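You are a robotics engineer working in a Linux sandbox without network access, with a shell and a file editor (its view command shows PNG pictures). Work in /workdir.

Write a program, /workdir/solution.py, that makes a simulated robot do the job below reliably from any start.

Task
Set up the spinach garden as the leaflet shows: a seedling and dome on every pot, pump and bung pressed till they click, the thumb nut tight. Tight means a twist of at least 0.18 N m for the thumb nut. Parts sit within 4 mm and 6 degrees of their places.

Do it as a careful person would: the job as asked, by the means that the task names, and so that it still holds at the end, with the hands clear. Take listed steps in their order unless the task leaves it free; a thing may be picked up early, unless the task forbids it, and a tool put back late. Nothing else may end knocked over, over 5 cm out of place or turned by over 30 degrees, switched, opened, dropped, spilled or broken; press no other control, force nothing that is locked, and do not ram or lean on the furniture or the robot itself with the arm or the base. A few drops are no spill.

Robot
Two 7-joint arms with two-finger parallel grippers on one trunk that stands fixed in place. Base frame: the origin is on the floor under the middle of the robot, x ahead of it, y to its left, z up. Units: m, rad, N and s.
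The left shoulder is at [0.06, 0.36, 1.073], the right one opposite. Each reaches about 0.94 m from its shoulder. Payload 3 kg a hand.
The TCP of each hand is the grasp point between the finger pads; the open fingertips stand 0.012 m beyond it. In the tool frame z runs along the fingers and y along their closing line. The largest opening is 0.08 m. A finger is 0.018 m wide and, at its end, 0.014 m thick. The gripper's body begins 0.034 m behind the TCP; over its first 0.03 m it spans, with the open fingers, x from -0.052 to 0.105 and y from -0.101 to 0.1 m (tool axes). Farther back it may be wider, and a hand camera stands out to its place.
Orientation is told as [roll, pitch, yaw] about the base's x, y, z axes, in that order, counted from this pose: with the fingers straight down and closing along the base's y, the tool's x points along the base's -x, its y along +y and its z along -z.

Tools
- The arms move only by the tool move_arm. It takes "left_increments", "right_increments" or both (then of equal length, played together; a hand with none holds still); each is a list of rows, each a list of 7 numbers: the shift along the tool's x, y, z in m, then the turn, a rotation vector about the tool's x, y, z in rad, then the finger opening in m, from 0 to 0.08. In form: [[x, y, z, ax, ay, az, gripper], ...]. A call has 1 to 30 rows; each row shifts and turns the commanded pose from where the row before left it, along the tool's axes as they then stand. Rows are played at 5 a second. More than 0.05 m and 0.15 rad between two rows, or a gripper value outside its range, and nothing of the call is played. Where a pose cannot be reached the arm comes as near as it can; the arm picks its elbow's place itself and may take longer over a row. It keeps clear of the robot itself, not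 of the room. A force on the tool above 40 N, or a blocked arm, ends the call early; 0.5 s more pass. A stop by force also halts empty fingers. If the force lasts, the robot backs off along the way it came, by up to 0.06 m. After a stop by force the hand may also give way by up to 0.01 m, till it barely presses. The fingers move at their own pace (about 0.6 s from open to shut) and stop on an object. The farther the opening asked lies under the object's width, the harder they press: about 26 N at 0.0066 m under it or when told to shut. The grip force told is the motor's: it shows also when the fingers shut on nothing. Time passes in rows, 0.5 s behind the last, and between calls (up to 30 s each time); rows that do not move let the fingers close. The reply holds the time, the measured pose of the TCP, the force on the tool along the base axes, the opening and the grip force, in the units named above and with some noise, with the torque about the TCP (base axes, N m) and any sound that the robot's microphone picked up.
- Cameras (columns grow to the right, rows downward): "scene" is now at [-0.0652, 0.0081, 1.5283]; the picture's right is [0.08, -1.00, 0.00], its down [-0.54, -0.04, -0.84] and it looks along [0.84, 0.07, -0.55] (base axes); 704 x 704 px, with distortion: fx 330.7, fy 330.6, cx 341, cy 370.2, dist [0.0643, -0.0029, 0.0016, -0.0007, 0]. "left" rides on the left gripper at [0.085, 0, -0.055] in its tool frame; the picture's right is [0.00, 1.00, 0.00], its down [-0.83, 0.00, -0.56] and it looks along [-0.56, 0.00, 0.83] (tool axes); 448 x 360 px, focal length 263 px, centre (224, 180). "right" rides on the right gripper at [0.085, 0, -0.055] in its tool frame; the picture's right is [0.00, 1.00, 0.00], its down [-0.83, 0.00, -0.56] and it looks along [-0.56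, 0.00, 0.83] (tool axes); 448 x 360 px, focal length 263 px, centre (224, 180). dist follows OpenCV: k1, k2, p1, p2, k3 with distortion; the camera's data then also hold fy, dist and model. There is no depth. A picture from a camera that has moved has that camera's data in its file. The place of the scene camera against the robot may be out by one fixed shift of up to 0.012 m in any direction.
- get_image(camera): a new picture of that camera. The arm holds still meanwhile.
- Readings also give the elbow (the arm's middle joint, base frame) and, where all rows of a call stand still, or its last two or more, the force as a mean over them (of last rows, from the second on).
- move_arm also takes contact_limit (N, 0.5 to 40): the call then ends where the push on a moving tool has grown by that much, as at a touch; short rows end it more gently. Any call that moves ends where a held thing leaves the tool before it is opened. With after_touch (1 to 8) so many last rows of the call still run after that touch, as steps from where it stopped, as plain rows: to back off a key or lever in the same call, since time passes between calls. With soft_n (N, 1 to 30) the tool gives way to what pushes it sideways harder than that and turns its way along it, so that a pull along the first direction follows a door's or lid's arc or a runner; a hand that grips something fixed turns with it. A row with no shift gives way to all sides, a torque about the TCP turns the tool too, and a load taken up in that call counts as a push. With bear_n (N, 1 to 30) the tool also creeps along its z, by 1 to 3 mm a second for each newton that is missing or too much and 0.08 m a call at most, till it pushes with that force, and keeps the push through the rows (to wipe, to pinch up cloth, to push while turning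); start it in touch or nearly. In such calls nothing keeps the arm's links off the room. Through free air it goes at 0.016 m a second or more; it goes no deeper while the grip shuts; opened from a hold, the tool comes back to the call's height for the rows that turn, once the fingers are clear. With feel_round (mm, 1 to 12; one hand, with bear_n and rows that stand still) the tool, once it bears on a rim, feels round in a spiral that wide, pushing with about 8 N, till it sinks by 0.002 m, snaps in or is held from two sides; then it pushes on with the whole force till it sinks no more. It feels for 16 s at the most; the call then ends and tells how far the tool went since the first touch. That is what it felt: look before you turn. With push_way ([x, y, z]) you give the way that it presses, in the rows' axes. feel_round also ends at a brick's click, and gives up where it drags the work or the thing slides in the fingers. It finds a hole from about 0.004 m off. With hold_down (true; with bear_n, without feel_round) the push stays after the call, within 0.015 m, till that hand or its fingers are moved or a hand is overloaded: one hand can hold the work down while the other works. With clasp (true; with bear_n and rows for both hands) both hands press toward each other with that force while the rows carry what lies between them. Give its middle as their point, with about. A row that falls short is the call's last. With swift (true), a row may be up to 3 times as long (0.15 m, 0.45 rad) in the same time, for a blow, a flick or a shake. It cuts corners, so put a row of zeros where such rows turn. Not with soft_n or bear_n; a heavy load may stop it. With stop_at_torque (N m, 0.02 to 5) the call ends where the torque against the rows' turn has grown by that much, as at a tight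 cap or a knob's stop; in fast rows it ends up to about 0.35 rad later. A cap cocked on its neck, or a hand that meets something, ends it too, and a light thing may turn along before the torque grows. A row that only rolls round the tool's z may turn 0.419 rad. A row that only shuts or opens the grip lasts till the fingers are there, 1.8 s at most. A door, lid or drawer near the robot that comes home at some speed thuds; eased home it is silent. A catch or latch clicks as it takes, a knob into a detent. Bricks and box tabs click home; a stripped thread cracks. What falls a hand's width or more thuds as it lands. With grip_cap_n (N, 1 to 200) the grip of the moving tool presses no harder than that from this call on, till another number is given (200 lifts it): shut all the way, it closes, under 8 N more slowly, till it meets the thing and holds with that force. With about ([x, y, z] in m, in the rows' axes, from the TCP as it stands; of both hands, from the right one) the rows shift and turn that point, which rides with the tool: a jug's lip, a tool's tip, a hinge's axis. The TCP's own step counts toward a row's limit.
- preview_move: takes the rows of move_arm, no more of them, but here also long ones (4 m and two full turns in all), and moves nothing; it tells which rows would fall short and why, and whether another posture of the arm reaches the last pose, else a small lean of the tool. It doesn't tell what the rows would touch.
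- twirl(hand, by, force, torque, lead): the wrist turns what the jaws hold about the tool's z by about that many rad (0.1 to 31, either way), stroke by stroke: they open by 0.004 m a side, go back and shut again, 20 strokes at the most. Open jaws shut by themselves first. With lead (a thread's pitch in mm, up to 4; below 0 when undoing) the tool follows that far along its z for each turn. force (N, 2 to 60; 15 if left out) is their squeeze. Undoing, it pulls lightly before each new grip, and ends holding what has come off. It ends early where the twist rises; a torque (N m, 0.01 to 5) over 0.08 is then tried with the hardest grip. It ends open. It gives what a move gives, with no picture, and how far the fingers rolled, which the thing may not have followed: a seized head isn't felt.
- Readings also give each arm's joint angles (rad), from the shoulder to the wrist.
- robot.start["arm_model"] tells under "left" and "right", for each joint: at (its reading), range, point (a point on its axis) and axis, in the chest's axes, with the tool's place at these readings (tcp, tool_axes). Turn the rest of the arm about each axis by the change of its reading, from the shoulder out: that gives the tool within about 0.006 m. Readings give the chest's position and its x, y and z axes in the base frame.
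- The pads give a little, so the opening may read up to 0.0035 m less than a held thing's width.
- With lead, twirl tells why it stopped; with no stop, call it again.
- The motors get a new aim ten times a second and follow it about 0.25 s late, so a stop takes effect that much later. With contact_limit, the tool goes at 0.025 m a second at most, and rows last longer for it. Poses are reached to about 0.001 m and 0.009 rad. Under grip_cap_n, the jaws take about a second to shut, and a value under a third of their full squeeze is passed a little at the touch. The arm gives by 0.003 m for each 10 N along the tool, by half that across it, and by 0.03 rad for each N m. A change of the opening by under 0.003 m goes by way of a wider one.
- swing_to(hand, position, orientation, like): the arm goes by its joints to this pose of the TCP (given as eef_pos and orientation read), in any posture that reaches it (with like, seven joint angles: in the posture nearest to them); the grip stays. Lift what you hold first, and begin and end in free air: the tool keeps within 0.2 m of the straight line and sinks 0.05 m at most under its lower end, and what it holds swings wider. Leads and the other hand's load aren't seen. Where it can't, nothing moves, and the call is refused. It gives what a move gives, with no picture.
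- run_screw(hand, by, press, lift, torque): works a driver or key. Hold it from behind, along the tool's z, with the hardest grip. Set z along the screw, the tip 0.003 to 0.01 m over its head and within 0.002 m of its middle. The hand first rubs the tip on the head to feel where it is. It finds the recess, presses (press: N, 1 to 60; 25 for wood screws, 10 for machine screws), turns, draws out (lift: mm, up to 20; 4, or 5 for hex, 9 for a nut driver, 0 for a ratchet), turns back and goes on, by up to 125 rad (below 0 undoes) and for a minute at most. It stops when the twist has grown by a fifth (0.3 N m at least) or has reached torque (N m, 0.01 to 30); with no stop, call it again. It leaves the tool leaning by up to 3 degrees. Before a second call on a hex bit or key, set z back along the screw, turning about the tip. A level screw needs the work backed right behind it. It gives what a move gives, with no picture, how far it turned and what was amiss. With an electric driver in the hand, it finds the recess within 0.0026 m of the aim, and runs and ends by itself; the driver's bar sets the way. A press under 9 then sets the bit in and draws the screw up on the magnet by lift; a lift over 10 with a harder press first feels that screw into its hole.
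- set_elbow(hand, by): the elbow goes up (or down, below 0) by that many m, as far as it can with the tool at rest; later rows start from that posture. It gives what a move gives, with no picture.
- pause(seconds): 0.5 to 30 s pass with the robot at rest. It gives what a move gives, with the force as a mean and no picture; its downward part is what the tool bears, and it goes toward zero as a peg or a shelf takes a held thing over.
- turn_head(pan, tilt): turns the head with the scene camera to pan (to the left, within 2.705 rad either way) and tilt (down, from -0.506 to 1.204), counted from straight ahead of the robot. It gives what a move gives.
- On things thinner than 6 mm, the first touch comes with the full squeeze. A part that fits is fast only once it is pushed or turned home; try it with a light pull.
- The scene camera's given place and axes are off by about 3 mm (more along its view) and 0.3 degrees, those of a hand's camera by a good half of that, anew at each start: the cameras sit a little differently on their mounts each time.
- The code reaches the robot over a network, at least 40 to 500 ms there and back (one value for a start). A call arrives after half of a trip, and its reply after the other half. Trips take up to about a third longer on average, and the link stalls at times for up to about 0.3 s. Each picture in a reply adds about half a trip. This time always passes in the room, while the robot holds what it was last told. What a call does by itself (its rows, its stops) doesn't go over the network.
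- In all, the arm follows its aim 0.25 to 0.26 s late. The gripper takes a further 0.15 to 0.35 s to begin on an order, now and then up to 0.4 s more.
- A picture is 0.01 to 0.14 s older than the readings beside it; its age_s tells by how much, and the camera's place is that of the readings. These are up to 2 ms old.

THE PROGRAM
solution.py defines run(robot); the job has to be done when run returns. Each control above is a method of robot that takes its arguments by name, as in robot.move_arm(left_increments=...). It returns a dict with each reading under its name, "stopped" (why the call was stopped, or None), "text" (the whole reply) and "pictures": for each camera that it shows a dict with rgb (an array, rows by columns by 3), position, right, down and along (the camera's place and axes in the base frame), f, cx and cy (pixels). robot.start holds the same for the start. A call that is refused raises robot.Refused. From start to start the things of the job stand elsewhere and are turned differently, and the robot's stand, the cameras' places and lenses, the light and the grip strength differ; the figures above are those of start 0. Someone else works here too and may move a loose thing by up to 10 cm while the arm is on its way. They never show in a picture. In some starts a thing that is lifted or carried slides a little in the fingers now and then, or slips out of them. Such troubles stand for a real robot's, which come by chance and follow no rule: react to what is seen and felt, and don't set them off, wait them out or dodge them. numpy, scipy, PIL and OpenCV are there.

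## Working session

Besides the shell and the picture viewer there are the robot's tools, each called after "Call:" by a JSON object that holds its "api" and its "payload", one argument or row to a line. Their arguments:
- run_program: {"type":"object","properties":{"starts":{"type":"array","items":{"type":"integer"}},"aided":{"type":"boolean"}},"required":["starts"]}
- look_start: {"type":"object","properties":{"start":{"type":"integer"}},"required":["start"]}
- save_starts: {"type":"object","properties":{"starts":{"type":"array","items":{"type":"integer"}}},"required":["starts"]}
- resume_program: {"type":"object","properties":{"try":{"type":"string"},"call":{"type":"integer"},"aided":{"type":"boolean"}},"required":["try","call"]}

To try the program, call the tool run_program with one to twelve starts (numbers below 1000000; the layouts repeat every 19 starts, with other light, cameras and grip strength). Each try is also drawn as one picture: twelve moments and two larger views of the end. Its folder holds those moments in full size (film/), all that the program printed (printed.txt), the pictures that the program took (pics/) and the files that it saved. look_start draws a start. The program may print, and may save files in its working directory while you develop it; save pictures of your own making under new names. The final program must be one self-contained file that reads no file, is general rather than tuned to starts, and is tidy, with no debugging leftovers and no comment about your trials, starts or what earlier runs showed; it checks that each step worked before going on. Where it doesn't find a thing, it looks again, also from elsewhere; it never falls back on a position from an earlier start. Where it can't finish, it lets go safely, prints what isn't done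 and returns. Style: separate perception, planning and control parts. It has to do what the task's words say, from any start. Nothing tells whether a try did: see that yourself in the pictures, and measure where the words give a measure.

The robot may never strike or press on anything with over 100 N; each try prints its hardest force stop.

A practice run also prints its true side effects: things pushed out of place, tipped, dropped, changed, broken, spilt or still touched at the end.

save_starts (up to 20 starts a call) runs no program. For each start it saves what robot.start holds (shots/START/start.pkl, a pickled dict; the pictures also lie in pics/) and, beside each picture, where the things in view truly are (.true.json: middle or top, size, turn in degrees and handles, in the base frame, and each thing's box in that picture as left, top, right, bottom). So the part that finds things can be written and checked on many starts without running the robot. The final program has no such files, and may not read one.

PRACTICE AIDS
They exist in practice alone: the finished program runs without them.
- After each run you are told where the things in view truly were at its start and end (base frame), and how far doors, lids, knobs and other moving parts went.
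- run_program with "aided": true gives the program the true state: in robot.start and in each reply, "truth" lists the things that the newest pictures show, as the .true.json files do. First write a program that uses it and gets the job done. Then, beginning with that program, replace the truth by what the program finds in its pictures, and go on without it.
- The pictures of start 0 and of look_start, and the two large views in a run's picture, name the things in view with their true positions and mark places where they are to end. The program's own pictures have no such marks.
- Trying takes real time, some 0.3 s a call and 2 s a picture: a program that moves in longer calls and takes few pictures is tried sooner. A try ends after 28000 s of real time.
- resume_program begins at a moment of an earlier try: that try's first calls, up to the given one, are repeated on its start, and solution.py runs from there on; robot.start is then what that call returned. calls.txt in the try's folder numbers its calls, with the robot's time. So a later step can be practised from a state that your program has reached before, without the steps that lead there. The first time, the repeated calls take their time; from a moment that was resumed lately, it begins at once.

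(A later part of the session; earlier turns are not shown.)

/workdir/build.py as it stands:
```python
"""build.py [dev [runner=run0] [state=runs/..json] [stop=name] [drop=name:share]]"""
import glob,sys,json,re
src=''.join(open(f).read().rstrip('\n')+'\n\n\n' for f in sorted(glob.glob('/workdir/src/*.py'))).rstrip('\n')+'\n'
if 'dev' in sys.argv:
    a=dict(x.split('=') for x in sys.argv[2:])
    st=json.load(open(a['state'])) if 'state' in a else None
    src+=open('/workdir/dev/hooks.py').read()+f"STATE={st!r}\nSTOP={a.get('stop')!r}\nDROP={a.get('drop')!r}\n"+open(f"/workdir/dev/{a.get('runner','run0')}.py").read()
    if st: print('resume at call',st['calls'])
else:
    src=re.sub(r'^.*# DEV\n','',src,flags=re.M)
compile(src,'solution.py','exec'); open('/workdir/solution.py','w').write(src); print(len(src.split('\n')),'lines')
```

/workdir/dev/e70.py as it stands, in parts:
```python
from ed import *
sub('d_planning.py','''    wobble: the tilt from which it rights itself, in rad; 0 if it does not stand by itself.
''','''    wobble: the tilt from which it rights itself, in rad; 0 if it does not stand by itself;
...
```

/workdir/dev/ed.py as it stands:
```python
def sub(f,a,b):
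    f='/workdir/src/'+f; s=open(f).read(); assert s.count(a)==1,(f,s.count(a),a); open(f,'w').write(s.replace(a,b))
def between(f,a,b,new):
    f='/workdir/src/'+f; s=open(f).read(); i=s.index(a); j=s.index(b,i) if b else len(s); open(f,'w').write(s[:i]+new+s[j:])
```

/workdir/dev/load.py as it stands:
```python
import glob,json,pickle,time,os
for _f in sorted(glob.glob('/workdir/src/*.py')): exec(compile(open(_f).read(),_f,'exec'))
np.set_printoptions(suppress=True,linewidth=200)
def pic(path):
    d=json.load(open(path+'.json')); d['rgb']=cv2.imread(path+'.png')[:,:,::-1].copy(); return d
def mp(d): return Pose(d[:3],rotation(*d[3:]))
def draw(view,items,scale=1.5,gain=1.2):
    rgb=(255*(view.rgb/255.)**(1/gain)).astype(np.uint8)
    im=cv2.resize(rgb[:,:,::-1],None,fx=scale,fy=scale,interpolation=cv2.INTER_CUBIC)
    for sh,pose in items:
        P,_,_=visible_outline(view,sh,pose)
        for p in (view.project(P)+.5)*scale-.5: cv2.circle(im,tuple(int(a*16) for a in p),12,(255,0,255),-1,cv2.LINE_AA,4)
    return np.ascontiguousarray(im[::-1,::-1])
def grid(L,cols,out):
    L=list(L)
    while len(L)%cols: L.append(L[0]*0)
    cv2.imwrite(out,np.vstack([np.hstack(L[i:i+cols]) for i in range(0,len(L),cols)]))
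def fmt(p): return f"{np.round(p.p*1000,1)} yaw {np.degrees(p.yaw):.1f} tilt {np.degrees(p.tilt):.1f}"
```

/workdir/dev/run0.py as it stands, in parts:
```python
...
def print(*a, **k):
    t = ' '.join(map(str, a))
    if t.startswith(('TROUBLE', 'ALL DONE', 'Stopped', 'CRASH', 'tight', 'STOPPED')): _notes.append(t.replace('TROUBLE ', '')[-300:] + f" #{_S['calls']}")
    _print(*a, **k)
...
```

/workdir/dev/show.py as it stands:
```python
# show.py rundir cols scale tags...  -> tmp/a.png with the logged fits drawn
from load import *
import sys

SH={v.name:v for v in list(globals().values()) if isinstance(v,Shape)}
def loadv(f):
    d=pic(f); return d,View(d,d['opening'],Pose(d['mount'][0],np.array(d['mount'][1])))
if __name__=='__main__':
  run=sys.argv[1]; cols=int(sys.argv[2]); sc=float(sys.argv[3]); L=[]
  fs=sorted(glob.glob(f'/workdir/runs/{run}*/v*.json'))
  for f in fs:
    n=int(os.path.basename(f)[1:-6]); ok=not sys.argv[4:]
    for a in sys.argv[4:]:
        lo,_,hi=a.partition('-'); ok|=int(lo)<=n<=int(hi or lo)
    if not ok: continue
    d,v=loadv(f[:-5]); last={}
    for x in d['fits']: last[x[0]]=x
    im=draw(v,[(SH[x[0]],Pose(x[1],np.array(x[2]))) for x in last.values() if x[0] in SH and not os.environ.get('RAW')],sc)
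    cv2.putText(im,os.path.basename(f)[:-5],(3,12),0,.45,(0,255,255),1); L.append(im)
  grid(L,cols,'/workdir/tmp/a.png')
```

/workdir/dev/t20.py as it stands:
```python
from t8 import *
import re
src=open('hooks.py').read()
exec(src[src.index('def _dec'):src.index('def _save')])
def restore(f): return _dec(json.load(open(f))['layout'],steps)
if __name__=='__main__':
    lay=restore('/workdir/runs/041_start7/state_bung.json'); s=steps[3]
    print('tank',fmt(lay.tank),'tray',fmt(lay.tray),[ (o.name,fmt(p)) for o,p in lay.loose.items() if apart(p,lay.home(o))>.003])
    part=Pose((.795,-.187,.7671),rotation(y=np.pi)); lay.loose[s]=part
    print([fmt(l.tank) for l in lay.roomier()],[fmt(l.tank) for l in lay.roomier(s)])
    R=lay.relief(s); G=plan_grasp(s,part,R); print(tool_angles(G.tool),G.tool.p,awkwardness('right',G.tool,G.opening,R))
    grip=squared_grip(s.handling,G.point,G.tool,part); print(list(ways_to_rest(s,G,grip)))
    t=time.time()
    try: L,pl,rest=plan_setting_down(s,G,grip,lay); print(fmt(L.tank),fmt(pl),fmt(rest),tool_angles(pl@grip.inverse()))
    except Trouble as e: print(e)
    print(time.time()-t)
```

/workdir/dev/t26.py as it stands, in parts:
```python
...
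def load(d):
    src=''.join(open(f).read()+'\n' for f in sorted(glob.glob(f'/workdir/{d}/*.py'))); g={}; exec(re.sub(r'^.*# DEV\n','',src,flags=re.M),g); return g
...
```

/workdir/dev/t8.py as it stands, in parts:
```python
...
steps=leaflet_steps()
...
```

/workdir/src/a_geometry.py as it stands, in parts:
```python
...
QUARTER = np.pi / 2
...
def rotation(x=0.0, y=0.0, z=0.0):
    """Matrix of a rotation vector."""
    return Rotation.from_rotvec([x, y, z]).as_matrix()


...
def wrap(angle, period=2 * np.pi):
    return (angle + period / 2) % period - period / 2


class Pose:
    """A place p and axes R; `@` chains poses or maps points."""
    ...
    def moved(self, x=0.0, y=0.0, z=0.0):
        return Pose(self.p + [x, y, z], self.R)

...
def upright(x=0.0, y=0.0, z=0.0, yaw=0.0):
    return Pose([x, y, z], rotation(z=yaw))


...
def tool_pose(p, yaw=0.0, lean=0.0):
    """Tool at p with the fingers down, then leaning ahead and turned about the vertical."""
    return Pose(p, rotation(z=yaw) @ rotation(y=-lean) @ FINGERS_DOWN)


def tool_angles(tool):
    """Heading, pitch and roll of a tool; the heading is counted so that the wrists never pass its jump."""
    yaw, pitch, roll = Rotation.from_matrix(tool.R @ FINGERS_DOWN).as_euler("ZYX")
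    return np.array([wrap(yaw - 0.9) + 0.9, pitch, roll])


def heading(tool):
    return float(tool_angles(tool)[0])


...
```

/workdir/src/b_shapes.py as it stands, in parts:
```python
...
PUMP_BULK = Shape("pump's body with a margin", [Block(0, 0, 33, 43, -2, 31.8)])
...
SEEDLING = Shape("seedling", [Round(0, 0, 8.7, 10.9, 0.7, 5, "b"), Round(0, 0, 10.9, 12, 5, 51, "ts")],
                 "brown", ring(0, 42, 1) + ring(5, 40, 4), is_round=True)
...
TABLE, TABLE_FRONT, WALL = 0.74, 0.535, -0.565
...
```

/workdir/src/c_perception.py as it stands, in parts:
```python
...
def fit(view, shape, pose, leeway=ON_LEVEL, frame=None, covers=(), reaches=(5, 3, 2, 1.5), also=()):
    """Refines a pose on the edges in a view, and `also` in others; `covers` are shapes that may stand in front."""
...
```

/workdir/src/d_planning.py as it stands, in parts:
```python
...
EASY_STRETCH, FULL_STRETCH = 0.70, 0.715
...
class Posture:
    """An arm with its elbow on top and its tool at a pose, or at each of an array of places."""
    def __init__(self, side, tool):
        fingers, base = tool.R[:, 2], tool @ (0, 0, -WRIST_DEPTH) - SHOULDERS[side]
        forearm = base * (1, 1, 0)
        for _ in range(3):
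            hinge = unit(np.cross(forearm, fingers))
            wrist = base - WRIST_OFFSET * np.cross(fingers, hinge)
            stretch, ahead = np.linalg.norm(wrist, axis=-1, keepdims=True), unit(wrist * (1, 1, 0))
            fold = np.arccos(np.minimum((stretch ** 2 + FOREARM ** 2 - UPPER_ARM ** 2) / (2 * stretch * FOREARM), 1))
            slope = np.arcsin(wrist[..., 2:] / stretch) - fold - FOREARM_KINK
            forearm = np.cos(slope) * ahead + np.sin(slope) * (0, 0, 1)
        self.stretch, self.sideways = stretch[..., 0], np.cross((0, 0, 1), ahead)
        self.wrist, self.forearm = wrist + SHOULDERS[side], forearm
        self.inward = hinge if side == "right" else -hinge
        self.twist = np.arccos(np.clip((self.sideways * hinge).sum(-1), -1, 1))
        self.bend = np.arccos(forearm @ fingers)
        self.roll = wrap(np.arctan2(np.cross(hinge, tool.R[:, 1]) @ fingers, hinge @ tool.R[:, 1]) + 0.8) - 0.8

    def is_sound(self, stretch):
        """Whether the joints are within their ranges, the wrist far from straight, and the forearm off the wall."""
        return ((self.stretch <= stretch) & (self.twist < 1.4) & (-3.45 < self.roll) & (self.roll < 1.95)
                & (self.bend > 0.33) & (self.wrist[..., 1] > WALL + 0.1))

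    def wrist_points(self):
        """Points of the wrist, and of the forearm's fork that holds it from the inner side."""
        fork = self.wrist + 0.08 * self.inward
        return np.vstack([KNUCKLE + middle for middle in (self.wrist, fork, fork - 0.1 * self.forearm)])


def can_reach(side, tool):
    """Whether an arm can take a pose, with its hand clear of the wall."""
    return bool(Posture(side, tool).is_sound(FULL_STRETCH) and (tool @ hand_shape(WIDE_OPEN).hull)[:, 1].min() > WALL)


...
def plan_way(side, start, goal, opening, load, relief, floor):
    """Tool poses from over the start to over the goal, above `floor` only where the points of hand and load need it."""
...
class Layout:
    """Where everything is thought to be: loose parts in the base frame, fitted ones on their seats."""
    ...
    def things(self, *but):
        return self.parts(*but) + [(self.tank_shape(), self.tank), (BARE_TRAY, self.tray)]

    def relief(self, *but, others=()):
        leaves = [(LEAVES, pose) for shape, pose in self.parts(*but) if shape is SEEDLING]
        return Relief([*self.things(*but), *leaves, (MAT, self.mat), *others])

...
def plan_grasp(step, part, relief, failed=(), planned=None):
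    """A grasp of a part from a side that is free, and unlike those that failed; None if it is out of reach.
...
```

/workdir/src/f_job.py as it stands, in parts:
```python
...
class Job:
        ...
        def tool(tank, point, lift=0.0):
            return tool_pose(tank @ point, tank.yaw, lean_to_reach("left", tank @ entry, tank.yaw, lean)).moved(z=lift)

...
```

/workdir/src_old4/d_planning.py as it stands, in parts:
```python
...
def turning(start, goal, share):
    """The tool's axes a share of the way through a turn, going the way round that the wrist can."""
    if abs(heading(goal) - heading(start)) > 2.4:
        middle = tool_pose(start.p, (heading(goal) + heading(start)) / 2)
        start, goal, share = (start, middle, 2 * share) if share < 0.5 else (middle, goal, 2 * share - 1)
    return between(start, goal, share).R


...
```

Call:
{"api": "resume_program", "payload": {
  "try": "056_start169",
  "call": 48
}}

```text
start 169: the program ran to its end; ended at 105 s after 0 calls; force stops 0; side effects: none; picture: runs/057_start169/film.png
truly, at the start (base frame, m): garden tank middle [0.865, 0.038, 0.778], turned -95.0 degrees; planting deck middle [0.691, 0.334, 0.77], turned -88.0 degrees; net pot middle [0.605, -0.19, 0.77], turned -84.0 degrees; spinach seedling middle [0.672, -0.183, 0.781], turned -84.0 degrees; seedling dome middle [0.739, -0.175, 0.773], turned -84.0 degrees; net pot middle [0.613, -0.258, 0.77], turned -84.0 degrees; spinach seedling middle [0.679, -0.25, 0.781], turned -84.0 degrees; seedling dome middle [0.747, -0.243, 0.773], turned -84.0 degrees; net pot middle [0.62, -0.325, 0.77], turned -84.0 degrees; spinach seedling middle [0.687, -0.318, 0.781], turned -84.0 degrees; seedling dome middle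 [0.754, -0.31, 0.773], turned -84.0 degrees; net pot middle [0.628, -0.393, 0.77], turned -84.0 degrees; spinach seedling middle [0.694, -0.386, 0.781], turned -84.0 degrees; seedling dome middle [0.762, -0.378, 0.773], turned -84.0 degrees; level stick middle [0.807, -0.168, 0.781], turned -84.0 degrees; lamp post middle [0.885, -0.261, 0.85], turned -84.0 degrees
truly, at the end (base frame, m): garden tank middle [0.664, 0.008, 0.778], turned -88.0 degrees; planting deck middle [0.691, 0.334, 0.77], turned -88.0 degrees; net pot middle [0.605, -0.19, 0.77], turned -84.0 degrees; spinach seedling middle [0.672, -0.183, 0.781], turned -84.0 degrees; seedling dome middle [0.739, -0.175, 0.773], turned -84.0 degrees; net pot middle [0.613, -0.258, 0.77], turned -84.0 degrees; spinach seedling middle [0.679, -0.25, 0.781], turned -84.0 degrees; seedling dome middle [0.747, -0.243, 0.773], turned -84.0 degrees; net pot middle [0.62, -0.325, 0.77], turned -84.0 degrees; spinach seedling middle [0.687, -0.318, 0.781], turned -84.0 degrees; seedling dome middle [0.754, -0.31, 0.773], turned -84.0 degrees; net pot middle [0.628, -0.393, 0.77], turned -84.0 degrees; spinach seedling middle [0.694, -0.386, 0.781], turned -84.0 degrees; seedling dome middle [0.762, -0.378, 0.773], turned -84.0 degrees; level stick middle [0.807, -0.168, 0.781], turned -84.0 degrees; lamp post middle [0.885, -0.261, 0.85], turned -84.0 degrees
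time: 104.7
left_eef_pos: [0.6421, 0.3947, 0.9915]
left_orientation: [-0.004, -0.003, 0.0]
left_wrist_force: [-0.9, 0.5, 0.1]
left_moment: [0.07, -0.01, 0.01]
left_gripper_width: 0.0802
left_gripper_force: 0.1
left_joint angles: [0.045, 0.19, -0.11, 2.039, 0.03, 0.909, -0.08]
left_elbow: [0.2002, 0.3638, 1.3695]
right_eef_pos: [0.827, -0.3721, 0.8528]
right_orientation: [0.0, 0.15, 1.586]
right_wrist_force: [-0.6, 0.2, 0.1]
right_moment: [-0.01, 0.0, -0.03]
right_gripper_width: 0.0433
right_gripper_force: 0.0
right_joint angles: [-0.049, 0.97, 0.099, 1.138, -0.269, 1.049, -1.443]
right_elbow: [0.3666, -0.367, 1.1816]
right joints allow a turn about the tool's z of: [3.84, -2.269]
chest position: [-0.0004, -0.0001, 1.0731]
chest axes: [[1.0, 0.0, 0.0001], [0.0, 1.0, 0.0], [-0.0001, 0.0, 1.0]]
head pan, tilt: [-0.019, 0.6]
```

```bash
cd /workdir; cp keep/final_056.py solution.py; cat runs/057*/printed.txt | cut -c1-300
```

```text
time: 104.7
left_eef_pos: [0.6421, 0.3947, 0.9915]
left_orientation: [-0.004, -0.003, 0.0]
left_wrist_force: [-0.9, 0.5, 0.1]
left_moment: [0.07, -0.01, 0.01]
left_gripper_width: 0.0802
left_gripper_force: 0.1
left_joint angles: [0.045, 0.19, -0.11, 2.039, 0.03, 0.909, -0.08]
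left_elbow: [0.2002, 0.3638, 1.3695]
right_eef_pos: [0.827, -0.3721, 0.8528]
right_orientation: [0.0, 0.15, 1.586]
right_wrist_force: [-0.6, 0.2, 0.1]
right_moment: [-0.01, 0.0, -0.03]
right_gripper_width: 0.0433
right_gripper_force: 0.0
right_joint angles: [-0.049, 0.97, 0.099, 1.138, -0.269, 1.049, -1.443]
right_elbow: [0.3666, -0.367, 1.1816]
right joints allow a turn about the tool's z of: [3.84, -2.269]
chest position: [-0.0004, -0.0001, 1.0731]
chest axes: [[1.0, 0.0, 0.0001], [0.0, 1.0, 0.0], [-0.0001, 0.0, 1.0]]
head pan, tilt: [-0.019, 0.6]
```

```bash
cd /workdir; cat > solution.py <<'E'
def run(robot):
    print("\n".join(l for l in robot.start["text"].split("\n") if not l.startswith(("left", "chest", "head"))))
E
```

```text
(no output)
```

Call:
{"api": "resume_program", "payload": {
  "try": "056_start169",
  "call": 54
}}

```text
start 169: the program ran to its end; ended at 116 s after 0 calls; force stops 0; side effects: none; picture: runs/058_start169/film.png
truly, at the start (base frame, m): garden tank middle [0.865, 0.038, 0.778], turned -95.0 degrees; planting deck middle [0.691, 0.334, 0.77], turned -88.0 degrees; net pot middle [0.605, -0.19, 0.77], turned -84.0 degrees; spinach seedling middle [0.672, -0.183, 0.781], turned -84.0 degrees; seedling dome middle [0.739, -0.175, 0.773], turned -84.0 degrees; net pot middle [0.613, -0.258, 0.77], turned -84.0 degrees; spinach seedling middle [0.679, -0.25, 0.781], turned -84.0 degrees; seedling dome middle [0.747, -0.243, 0.773], turned -84.0 degrees; net pot middle [0.62, -0.325, 0.77], turned -84.0 degrees; spinach seedling middle [0.687, -0.318, 0.781], turned -84.0 degrees; seedling dome middle [0.754, -0.31, 0.773], turned -84.0 degrees; net pot middle [0.628, -0.393, 0.77], turned -84.0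 degrees; spinach seedling middle [0.694, -0.386, 0.781], turned -84.0 degrees; seedling dome middle [0.762, -0.378, 0.773], turned -84.0 degrees; level stick middle [0.807, -0.168, 0.781], turned -84.0 degrees; lamp post middle [0.885, -0.261, 0.85], turned -84.0 degrees
truly, at the end (base frame, m): garden tank middle [0.664, 0.008, 0.778], turned -88.0 degrees; planting deck middle [0.691, 0.334, 0.77], turned -88.0 degrees; net pot middle [0.605, -0.19, 0.77], turned -84.0 degrees; spinach seedling middle [0.672, -0.183, 0.781], turned -84.0 degrees; seedling dome middle [0.739, -0.175, 0.773], turned -84.0 degrees; net pot middle [0.613, -0.258, 0.77], turned -84.0 degrees; spinach seedling middle [0.679, -0.25, 0.781], turned -84.0 degrees; seedling dome middle [0.747, -0.243, 0.773], turned -84.0 degrees; net pot middle [0.62, -0.325, 0.77], turned -84.0 degrees; spinach seedling middle [0.687, -0.318, 0.781], turned -84.0 degrees; seedling dome middle [0.754, -0.31, 0.773], turned -84.0 degrees; net pot middle [0.628, -0.393, 0.77], turned -84.0 degrees; spinach seedling middle [0.694, -0.386, 0.781], turned -84.0 degrees; seedling dome middle [0.762, -0.378, 0.773], turned -84.0 degrees; level stick middle [0.807, -0.168, 0.781], turned -84.0 degrees; lamp post middle [0.885, -0.261, 0.85], turned -84.0 degrees
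time: 115.4
right_eef_pos: [0.8259, -0.3566, 0.8505]
right_orientation: [0.007, 0.29, -2.407]
right_wrist_force: [-0.5, 0.1, 0.0]
right_moment: [0.0, 0.01, -0.02]
right_gripper_width: 0.0433
right_gripper_force: 0.0
right_joint angles: [-0.588, 1.04, 0.761, 1.405, -0.628, 0.742, -3.629]
right_elbow: [0.3426, -0.481, 1.1786]
right joints allow a turn about the tool's z of: [6.283, 0.0]
the right forearm leant on something, up to 86 N
stops so far: 1
stopped in row 5 (right hand): the arm was blocked (forearm on something outside); the commanded pose is now the measured one
```

```bash
cd /workdir; cp keep/final_056.py solution.py
```

```text
(no output)
```

```bash
cd /workdir; grep -n -A14 -E "^def (heading|tool_pose|tool_angles|turn_stations|turning)" src/a_geometry.py | grep -v "^--" | cut -d- -f2- | head -70; cd dev; cat > t51.py <<'E'
from t20 import *
lay=Layout(steps,upright(.652,.008,.74,.035),upright(.6165,-.2915,.748,.105),upright(.691,.334,.756,.035)); s=steps[0]
R=rotation(z=-2.355)@rotation(x=QUARTER)@rotation(); R=rotation(z=-2.355+QUARTER)@rotation(x=QUARTER)
part=Pose(np.array([.825,-.37,.748+.0196])-R@PUMP_BULK.middle,R); lay.loose[s]=part
print(R[:,2])
rel=lay.relief(s); G=plan_grasp(s,part,rel); print(tool_angles(G.tool),G.tool.p)
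start=tool_pose((.827,-.372,.853),1.586,.15)
for dz in (0,.06):
  goal=G.tool.moved(z=dz); P=Posture('right',goal); print('goal',P.roll,P.twist,P.bend,P.stretch)
way=plan_way('right',start,goal,G.opening,np.zeros((0,3)),rel,.85)
for w in way[::2]:
    P=Posture('right',w); print(w.p.round(3),np.round(tool_angles(w),2),np.round([P.roll,P.twist,P.bend,P.stretch],2),bool(P.is_sound(FULL_STRETCH)))
E
python3 t51.py; python3 -c "
import pickle;m=pickle.load(open('/workdir/shots/0/start.pkl','rb'))['arm_model']['right'];print([j['range'] for j in (m['joints'] if isinstance(m,dict) else m)])"
```

```text
99:def tool_pose(p, yaw=0.0, lean=0.0):
    """Tool at p with the fingers down, then leaning ahead and turned about the vertical."""
    return Pose(p, rotation(z=yaw) @ rotation(y=-lean) @ FINGERS_DOWN)


104:def tool_angles(tool):
    """Heading, pitch and roll of a tool; the heading is counted so that the wrists never pass its jump."""
    yaw, pitch, roll = Rotation.from_matrix(tool.R @ FINGERS_DOWN).as_euler("ZYX")
    return np.array([wrap(yaw - 0.9) + 0.9, pitch, roll])


110:def heading(tool):
    return float(tool_angles(tool)[0])


114:def turn_stations(start, goal):
    """Angles through which a tool turns, and how far it has turned at each.

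    It leans but little while it swings far round, or the wrist might get straight on the way.
    """
    first, last = tool_angles(start), tool_angles(goal)
    most = np.array([np.inf, 0.3, 0.3]) if abs(last[0] - first[0]) > 0.8 else np.inf
    stations = np.array([first, np.clip(first, -most, most), np.clip(last, -most, most), last])
    return stations, np.r_[0, np.cumsum(np.linalg.norm(np.diff(stations, axis=0), axis=1))]


125:def turning(start, goal, share):
    """The tool's axes a share of the way through a turn."""
    stations, turned = turn_stations(start, goal)
    angles = [np.interp(share * turned[-1], turned, column) for column in stations.T]
    return Rotation.from_euler("ZYX", angles).as_matrix() @ FINGERS_DOWN
[-0.70626164 -0.70795091  0.        ]
[3.92818531 0.8        0.        ] [ 0.81786676 -0.3771503   0.78991414]
goal 1.2405631359902463 1.2733556561043287 0.5871996411743766 0.6214855622624302
goal 1.315265862967825 1.2100584898538052 0.601229597178043 0.6090827801701536
[ 0.827 -0.372  0.85 ] [ 1.59 -0.15  0.  ] [-1.72  0.17  1.05  0.68] True
[ 0.826 -0.372  0.85 ] [ 1.81 -0.11  0.  ] [-1.9   0.12  1.09  0.68] True
[ 0.826 -0.373  0.85 ] [ 2.04 -0.06  0.  ] [-2.1   0.06  1.08  0.68] True
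[ 0.825 -0.373  0.918] [ 2.27 -0.02  0.  ] [-2.29  0.02  1.15  0.68] True
[ 0.824 -0.374  0.918] [2.49 0.02 0.  ] [-2.5   0.02  1.09  0.67] True
[ 0.823 -0.374  0.902] [2.72 0.07 0.  ] [-2.72  0.03  0.98  0.66] True
[ 0.823 -0.374  0.9  ] [2.95 0.11 0.  ] [-2.95  0.03  0.89  0.65] True
[ 0.822 -0.375  0.85 ] [3.17 0.15 0.  ] [-3.2   0.01  0.74  0.64] True
[ 0.821 -0.375  0.85 ] [3.4 0.2 0. ] [-3.49  0.09  0.68  0.64] False
[ 0.82  -0.376  0.85 ] [3.63 0.24 0.  ] [-3.8   0.19  0.65  0.63] False
[ 0.82  -0.376  0.85 ] [3.85 0.29 0.  ] [2.16 0.31 0.67 0.63] False
[ 0.819 -0.377  0.85 ] [3.93 0.45 0.  ] [1.84 0.6  0.59 0.62] True
[ 0.818 -0.377  0.85 ] [3.93 0.68 0.  ] [1.49 1.01 0.56 0.61] TrueTraceback (most recent call last):
  File "<string>", line 2, in <module>
    import pickle;m=pickle.load(open('/workdir/shots/0/start.pkl','rb'))['arm_model']['right'];print([j['range'] for j in (m['joints'] if isinstance(m,dict) else m)])
                                                                                                                           ~^^^^^^^^^^
KeyError: 'joints'
```

```bash
cd /workdir; cp -r src src_old11; cd dev; cat > t52.py <<'E'
from load import *
rng=np.random.default_rng(0); n=0; worst=[]; tried=0
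def rp():
    global tried
    while True:
        t=tool_pose((rng.uniform(.58,.88),rng.uniform(-.45,.1),rng.uniform(.78,.95)),rng.uniform(-np.pi,np.pi),rng.choice([-.8,-.6,-.3,0,.25,.45,.8])); tried+=1
        if can_reach('right',t): return t
for _ in range(500):
    a,b=rp(),rp(); r=[];tw=[];be=[]
    for s in np.linspace(0,1,25):
        P=Posture('right',Pose(a.p+s*(b.p-a.p),turning(a,b,s))); r.append(float(P.roll)); tw.append(float(P.twist)); be.append(float(P.bend))
    r=np.unwrap(r); worst.append((r.min(),r.max(),max(tw),min(be)))
w=np.array(worst); print('share reachable',1000/tried,'roll',w[:,0].min().round(2),w[:,1].max().round(2),'beyond',((w[:,0]<-3.6)|(w[:,1]>2.3)).mean(),'twist>1.5',(w[:,2]>1.5).mean(),'bend<.2',(w[:,3]<.2).mean())
E
python3 t52.py; cat > e72.py <<'E'
from ed import *
sub('d_planning.py','''        self.roll = wrap(np.arctan2(np.cross(hinge, tool.R[:, 1]) @ fingers, hinge @ tool.R[:, 1]) + 0.8) - 0.8
''','''        roll = np.arctan2(np.cross(hinge, tool.R[:, 1]) @ fingers, hinge @ tool.R[:, 1])
        self.upright_roll = np.arctan2(ahead[..., 1], ahead[..., 0]) - heading(tool)
        self.roll = self.upright_roll + wrap(roll - self.upright_roll)
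''')
between('d_planning.py','''    def is_sound(self''','''    def wrist_points''','''    def is_sound(self, stretch):
        """Whether the joints are within their ranges, the wrist far from straight, and the forearm off the wall.

        The last joint must be within its range without the lean too, as the tool leans little while it turns.
        """
        rolls = np.array([self.roll, self.upright_roll])
        return ((self.stretch <= stretch) & (self.twist < 1.4) & ((-3.45 < rolls) & (rolls < 1.95)).all(0)
                & (self.bend > 0.33) & (self.wrist[..., 1] > WALL + 0.1))

''')
E
python3 e72.py; python3 t52.py; python3 t51.py | head -4; sed -n '/^def _save/,/^def _restore/p;/^def _restore/,/^$/p' hooks.py | head -30
```

```text
share reachable 0.5249343832020997 roll -6.84 7.44 beyond 0.016 twist>1.5 0.0 bend<.2 0.004
share reachable 0.5037783375314862 roll -3.48 1.95 beyond 0.0 twist>1.5 0.0 bend<.2 0.006
[-0.70626164 -0.70795091  0.        ]
[ 0.78659265 -0.25        0.        ] [ 0.82492937 -0.3700708   0.770437  ]
goal -1.0443535523792278 0.2987006975713165 0.6495685558316305 0.6548574663426843
goal -1.01887162871 0.27691725371370796 0.7147092335615848 0.646832434416763
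def _save(job, name):
    st = {k: _enc(v) for k, v in vars(job).items() if k not in ('robot', 'arms', 'steps', 'imprint', 'overviews', 'failed', 'mistaken', 'grasp', 'lost') and not callable(v)}
    st['arms'] = {h: [_enc(a.mount), a.opening, a.held_width] for h, a in job.arms.items()}; st['calls'] = _S['calls']
    _json.dump(st, open(f"state_{name.replace(' ', '')}.json", 'w')); print(f"== {name} (after call {_S['calls']})")
def _restore(job, st):
def _restore(job, st):
    for k, v in st.items():
        if k == 'arms':
            for h, (m, o, w) in v.items(): a = job.arms[h]; a.mount = _dec(m, job.steps); a.opening = o; a.held_width = w
        elif k == 'calls': _S['calls'] = v
        else: setattr(job, k, _dec(v, job.steps))
```

```bash
cd /workdir/dev; cat > t53.py <<'E'
from t20 import *
from show import loadv
E=[]
for d in sorted(glob.glob('/workdir/runs/04[5-8]*')+glob.glob('/workdir/runs/051*'))[::2]:
    if not os.path.exists(d+'/state_seedling1.json'): continue
    try: lay=restore(d+'/state_seedling1.json')
    except Exception: continue
    c=json.load(open(d+'/state_seedling1.json'))['calls']
    fs=[f for f in sorted(glob.glob(d+'/v*r.json')) if int(os.path.basename(f)[1:4])<=c]
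    m,v=loadv(fs[-1][:-5])
    for s in steps:
        if s.shape is SEEDLING:
            seat=lay.tank@s.seat; x=fit(v,SEEDLING,seat,covers=lay.things(s))
            if x.in_view>.4: E.append(round(x.match,2))
print(len(E),sorted(E)[-15:],np.median(E))
E
timeout 100 python3 t53.py
```

```text
49 [0.41, 0.42, 0.42, 0.42, 0.43, 0.43, 0.44, 0.44, 0.45, 0.45, 0.45, 0.46, 0.47, 0.47, 0.59] 0.36
```

```bash
cd /workdir; python3 build.py; python3 -c "import runpy;runpy.run_path('solution.py')"; awk 'length>120' solution.py | wc -l; cp solution.py keep/final_059.py; diff keep/final_056.py solution.py; wc solution.py; ls dev
```

```text
2024 lines
0
810c810,812
<         self.roll = wrap(np.arctan2(np.cross(hinge, tool.R[:, 1]) @ fingers, hinge @ tool.R[:, 1]) + 0.8) - 0.8
---
>         roll = np.arctan2(np.cross(hinge, tool.R[:, 1]) @ fingers, hinge @ tool.R[:, 1])
>         self.upright_roll = np.arctan2(ahead[..., 1], ahead[..., 0]) - heading(tool)
>         self.roll = self.upright_roll + wrap(roll - self.upright_roll)
813,814c815,820
<         """Whether the joints are within their ranges, the wrist far from straight, and the forearm off the wall."""
<         return ((self.stretch <= stretch) & (self.twist < 1.4) & (-3.45 < self.roll) & (self.roll < 1.95)
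---
>         """Whether the joints are within their ranges, the wrist far from straight, and the forearm off the wall.
> 
>         The last joint must be within its range without the lean too, as the tool leans little while it turns.
>         """
>         rolls = np.array([self.roll, self.upright_roll])
>         return ((self.stretch <= stretch) & (self.twist < 1.4) & ((-3.45 < rolls) & (rolls < 1.95)).all(0)
  2023  12899 102970 solution.py
cov.sh
dry.py
dry2.py
e30.py
e31.py
e32.py
e33.py
e34.py
e35.py
e36.py
e37.py
e38.py
e39.py
e40.py
e41.py
e42.py
e43.py
e44.py
e45.py
e46.py
e47.py
e48.py
e49.py
e50.py
e51.py
e52.py
e53.py
e54.py
e55.py
e56.py
e57.py
e58.py
e59.py
e60.py
e61.py
e62.py
e63.py
e64.py
e65.py
e66.py
e67.py
e68.py
e69.py
e70.py
e71.py
e72.py
ed.py
ends.py
eng.py
f1.py
f2.py
f3.py
f4.py
f5.py
f6.py
hooks.py
hunts.pkl
lay.pkl
left.pkl
load.py
log.sh
lying.pkl
mat.py
p210.pkl
pair.py
right.pkl
run0.py
run1.py
run2.py
run3.py
run4.py
run5.py
run6.py
run7.py
run8.py
run_p.py
run_settle.py
runhand.py
runlean.py
runskew.py
show.py
story.sh
sum.sh
t1.py
t10.py
t11.py
t12.py
t13.py
t14.py
t15.py
t16.py
t17.py
t2.py
t20.py
t21.py
t22.py
t23.py
t24.py
t25.py
t26.py
t3.py
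t4.py
t40.py
t41.py
t42.py
t43.py
t44.py
t45.py
t46.py
t47.py
t48.py
t49.py
t5.py
t50.py
t51.py
t52.py
t53.py
t6.py
t7.py
t8.py
t9.py
zoom.py
```

```bash
cd /workdir; sed -n 780,850p solution.py; grep -n "^def heading" -A8 solution.py; grep -n "Posture(" solution.py; timeout 100 python3 dev/dry.py 2>&1 | tail -8
```

```text
UPPER_ARM, FOREARM, FOREARM_KINK = 0.3266, 0.3928, 0.2116
WRIST_DEPTH, WRIST_OFFSET = 0.207, 0.088
EASY_STRETCH, FULL_STRETCH = 0.70, 0.715
TIP = 12 * MM           # from the TCP to the fingertips
FINGER_ROOM = 14 * MM   # by which the fingers open wider than a part
WAY_MARGIN = 12 * MM    # kept under hand and part on their way
MOST_LEAN = 0.8         # of a tool that takes or sets down a fallen part
UNDER_LAMP = 0.63       # lean with which the hand gets past the lamp to the deck's handle
SKEW = 0.45             # by which closing fingers may turn a lying part
TOPPLED, UPSIDE_DOWN = 0.7, 2.5     # tilts between which a part lies


class Posture:
    """An arm with its elbow on top and its tool at a pose, or at each of an array of places."""

    def __init__(self, side, tool):
        fingers, base = tool.R[:, 2], tool @ (0, 0, -WRIST_DEPTH) - SHOULDERS[side]
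        forearm = base * (1, 1, 0)
        for _ in range(3):
            hinge = unit(np.cross(forearm, fingers))
            wrist = base - WRIST_OFFSET * np.cross(fingers, hinge)
            stretch, ahead = np.linalg.norm(wrist, axis=-1, keepdims=True), unit(wrist * (1, 1, 0))
            fold = np.arccos(np.minimum((stretch ** 2 + FOREARM ** 2 - UPPER_ARM ** 2) / (2 * stretch * FOREARM), 1))
            slope = np.arcsin(wrist[..., 2:] / stretch) - fold - FOREARM_KINK
            forearm = np.cos(slope) * ahead + np.sin(slope) * (0, 0, 1)
        self.stretch, self.sideways = stretch[..., 0], np.cross((0, 0, 1), ahead)
        self.wrist, self.forearm = wrist + SHOULDERS[side], forearm
        self.inward = hinge if side == "right" else -hinge
        self.twist = np.arccos(np.clip((self.sideways * hinge).sum(-1), -1, 1))
        self.bend = np.arccos(forearm @ fingers)
        roll = np.arctan2(np.cross(hinge, tool.R[:, 1]) @ fingers, hinge @ tool.R[:, 1])
        self.upright_roll = np.arctan2(ahead[..., 1], ahead[..., 0]) - heading(tool)
        self.roll = self.upright_roll + wrap(roll - self.upright_roll)

    def is_sound(self, stretch):
        """Whether the joints are within their ranges, the wrist far from straight, and the forearm off the wall.

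        The last joint must be within its range without the lean too, as the tool leans little while it turns.
        """
        rolls = np.array([self.roll, self.upright_roll])
        return ((self.stretch <= stretch) & (self.twist < 1.4) & ((-3.45 < rolls) & (rolls < 1.95)).all(0)
                & (self.bend > 0.33) & (self.wrist[..., 1] > WALL + 0.1))

    def wrist_points(self):
        """Points of the wrist, and of the forearm's fork that holds it from the inner side."""
        fork = self.wrist + 0.08 * self.inward
        return np.vstack([KNUCKLE + middle for middle in (self.wrist, fork, fork - 0.1 * self.forearm)])


def can_reach(side, tool):
    """Whether an arm can take a pose, with its hand clear of the wall."""
    return bool(Posture(side, tool).is_sound(FULL_STRETCH) and (tool @ hand_shape(WIDE_OPEN).hull)[:, 1].min() > WALL)


def arm_points(side, tool, opening, spare=0):
    """Points of the hand and the wrist in the frame of a tool at this pose."""
    return np.vstack([hand_points(opening, spare), tool.inverse() @ Posture(side, tool).wrist_points()])


def lean_to_reach(side, point, yaw, least=0.0, most=0.5):
    """The smallest lean ahead with which the arm reaches a point at ease."""
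    for lean in np.arange(least, most, 0.025):
        if Posture(side, tool_pose(point, yaw, lean)).stretch <= EASY_STRETCH:
            return float(lean)
    return max(least, most)


def viewpoint(side, target, distance, yaw=0.0, lean=0.0):
    """Tool pose from which the hand camera has a point in its middle; leaning more if reach asks for it."""
    while True:
        camera = tool_pose((0, 0, 0), yaw, lean) @ CAMERA
110:def heading(tool):
111-    return float(tool_angles(tool)[0])
112-
113-
114-def turn_stations(start, goal):
115-    """Angles through which a tool turns, and how far it has turned at each.
116-
117-    It leans but little while it swings far round, or the wrist might get straight on the way.
118-    """
831:    return bool(Posture(side, tool).is_sound(FULL_STRETCH) and (tool @ hand_shape(WIDE_OPEN).hull)[:, 1].min() > WALL)
836:    return np.vstack([hand_points(opening, spare), tool.inverse() @ Posture(side, tool).wrist_points()])
842:        if Posture(side, tool_pose(point, yaw, lean)).stretch <= EASY_STRETCH:
852:        if yaw != 0 or lean > 0.5 or Posture(side, tool).stretch <= EASY_STRETCH:
916:        cost += 0.5 * ~Posture(side, Pose(np.dstack([x, y, heights]), axes)).is_sound(EASY_STRETCH + 0.005)
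945:        stretch = Posture(side, Pose([pose.at_height(level).p for level in levels], pose.R)).stretch
1400:                aside = (self.elbow - SHOULDERS[self.side]) @ Posture(self.side, self.pose).sideways
Traceback (most recent call last):
  File "/workdir/dev/dry.py", line 2, in <module>
    exec(open("load.py").read())
         ~~~~^^^^^^^^^^^
FileNotFoundError: [Errno 2] No such file or directory: 'load.py'
```

```bash
cd /workdir/dev; timeout 100 python3 dry.py 2>&1 | tail -8
```

```text
Traceback (most recent call last):
  File "/workdir/dev/dry.py", line 71, in <module>
    lo,_,hi=sys.argv[1].partition('-'); MODE=(sys.argv+[''])[3]
            ~~~~~~~~^^^
IndexError: list index out of range
```

```bash
cd /workdir/dev; sed -n 68,100p dry.py; timeout 60 python3 dry.py 0-2 0 2>&1 | tail -8
```

```text
    if MODE=='move' and rng.random()<.35 and step.shape not in (POST,STICK,SEEDLING): TRUE.update(p=moved(job,step,rng),views=rng.choice([1,1,3]))
    return _complete(job,step)
Job.complete=_c
lo,_,hi=sys.argv[1].partition('-'); MODE=(sys.argv+[''])[3]
for n in range(int(lo),int(hi or lo)+1):
  for seed in range(int(sys.argv[2])):
    rng=np.random.default_rng(seed*100+n); R=Fake(n); job=R.job=Job(R); t=time.time()
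    job.survey=lambda: setattr(job,'layout',Layout(job.steps,*[Pose(p,r) for p,r,_,_ in LAY[n]]))
    try: job.work()
    except Trouble as e: R.notes.append(f'STOP {job.step.name} {e}')
    _print(n,seed,R.calls,f'{time.time()-t:.0f}s','; '.join(R.notes)[:700],flush=True)
```

```bash
cd /workdir/dev; (timeout 50 python3 dry.py 3-4 1 2>&1 | tail -3) & (timeout 50 python3 dry.py 5-6 1 2>&1 | tail -3) & (timeout 50 python3 dry.py 7-8 1 2>&1 | tail -3); wait
```

```text
(no output)
```

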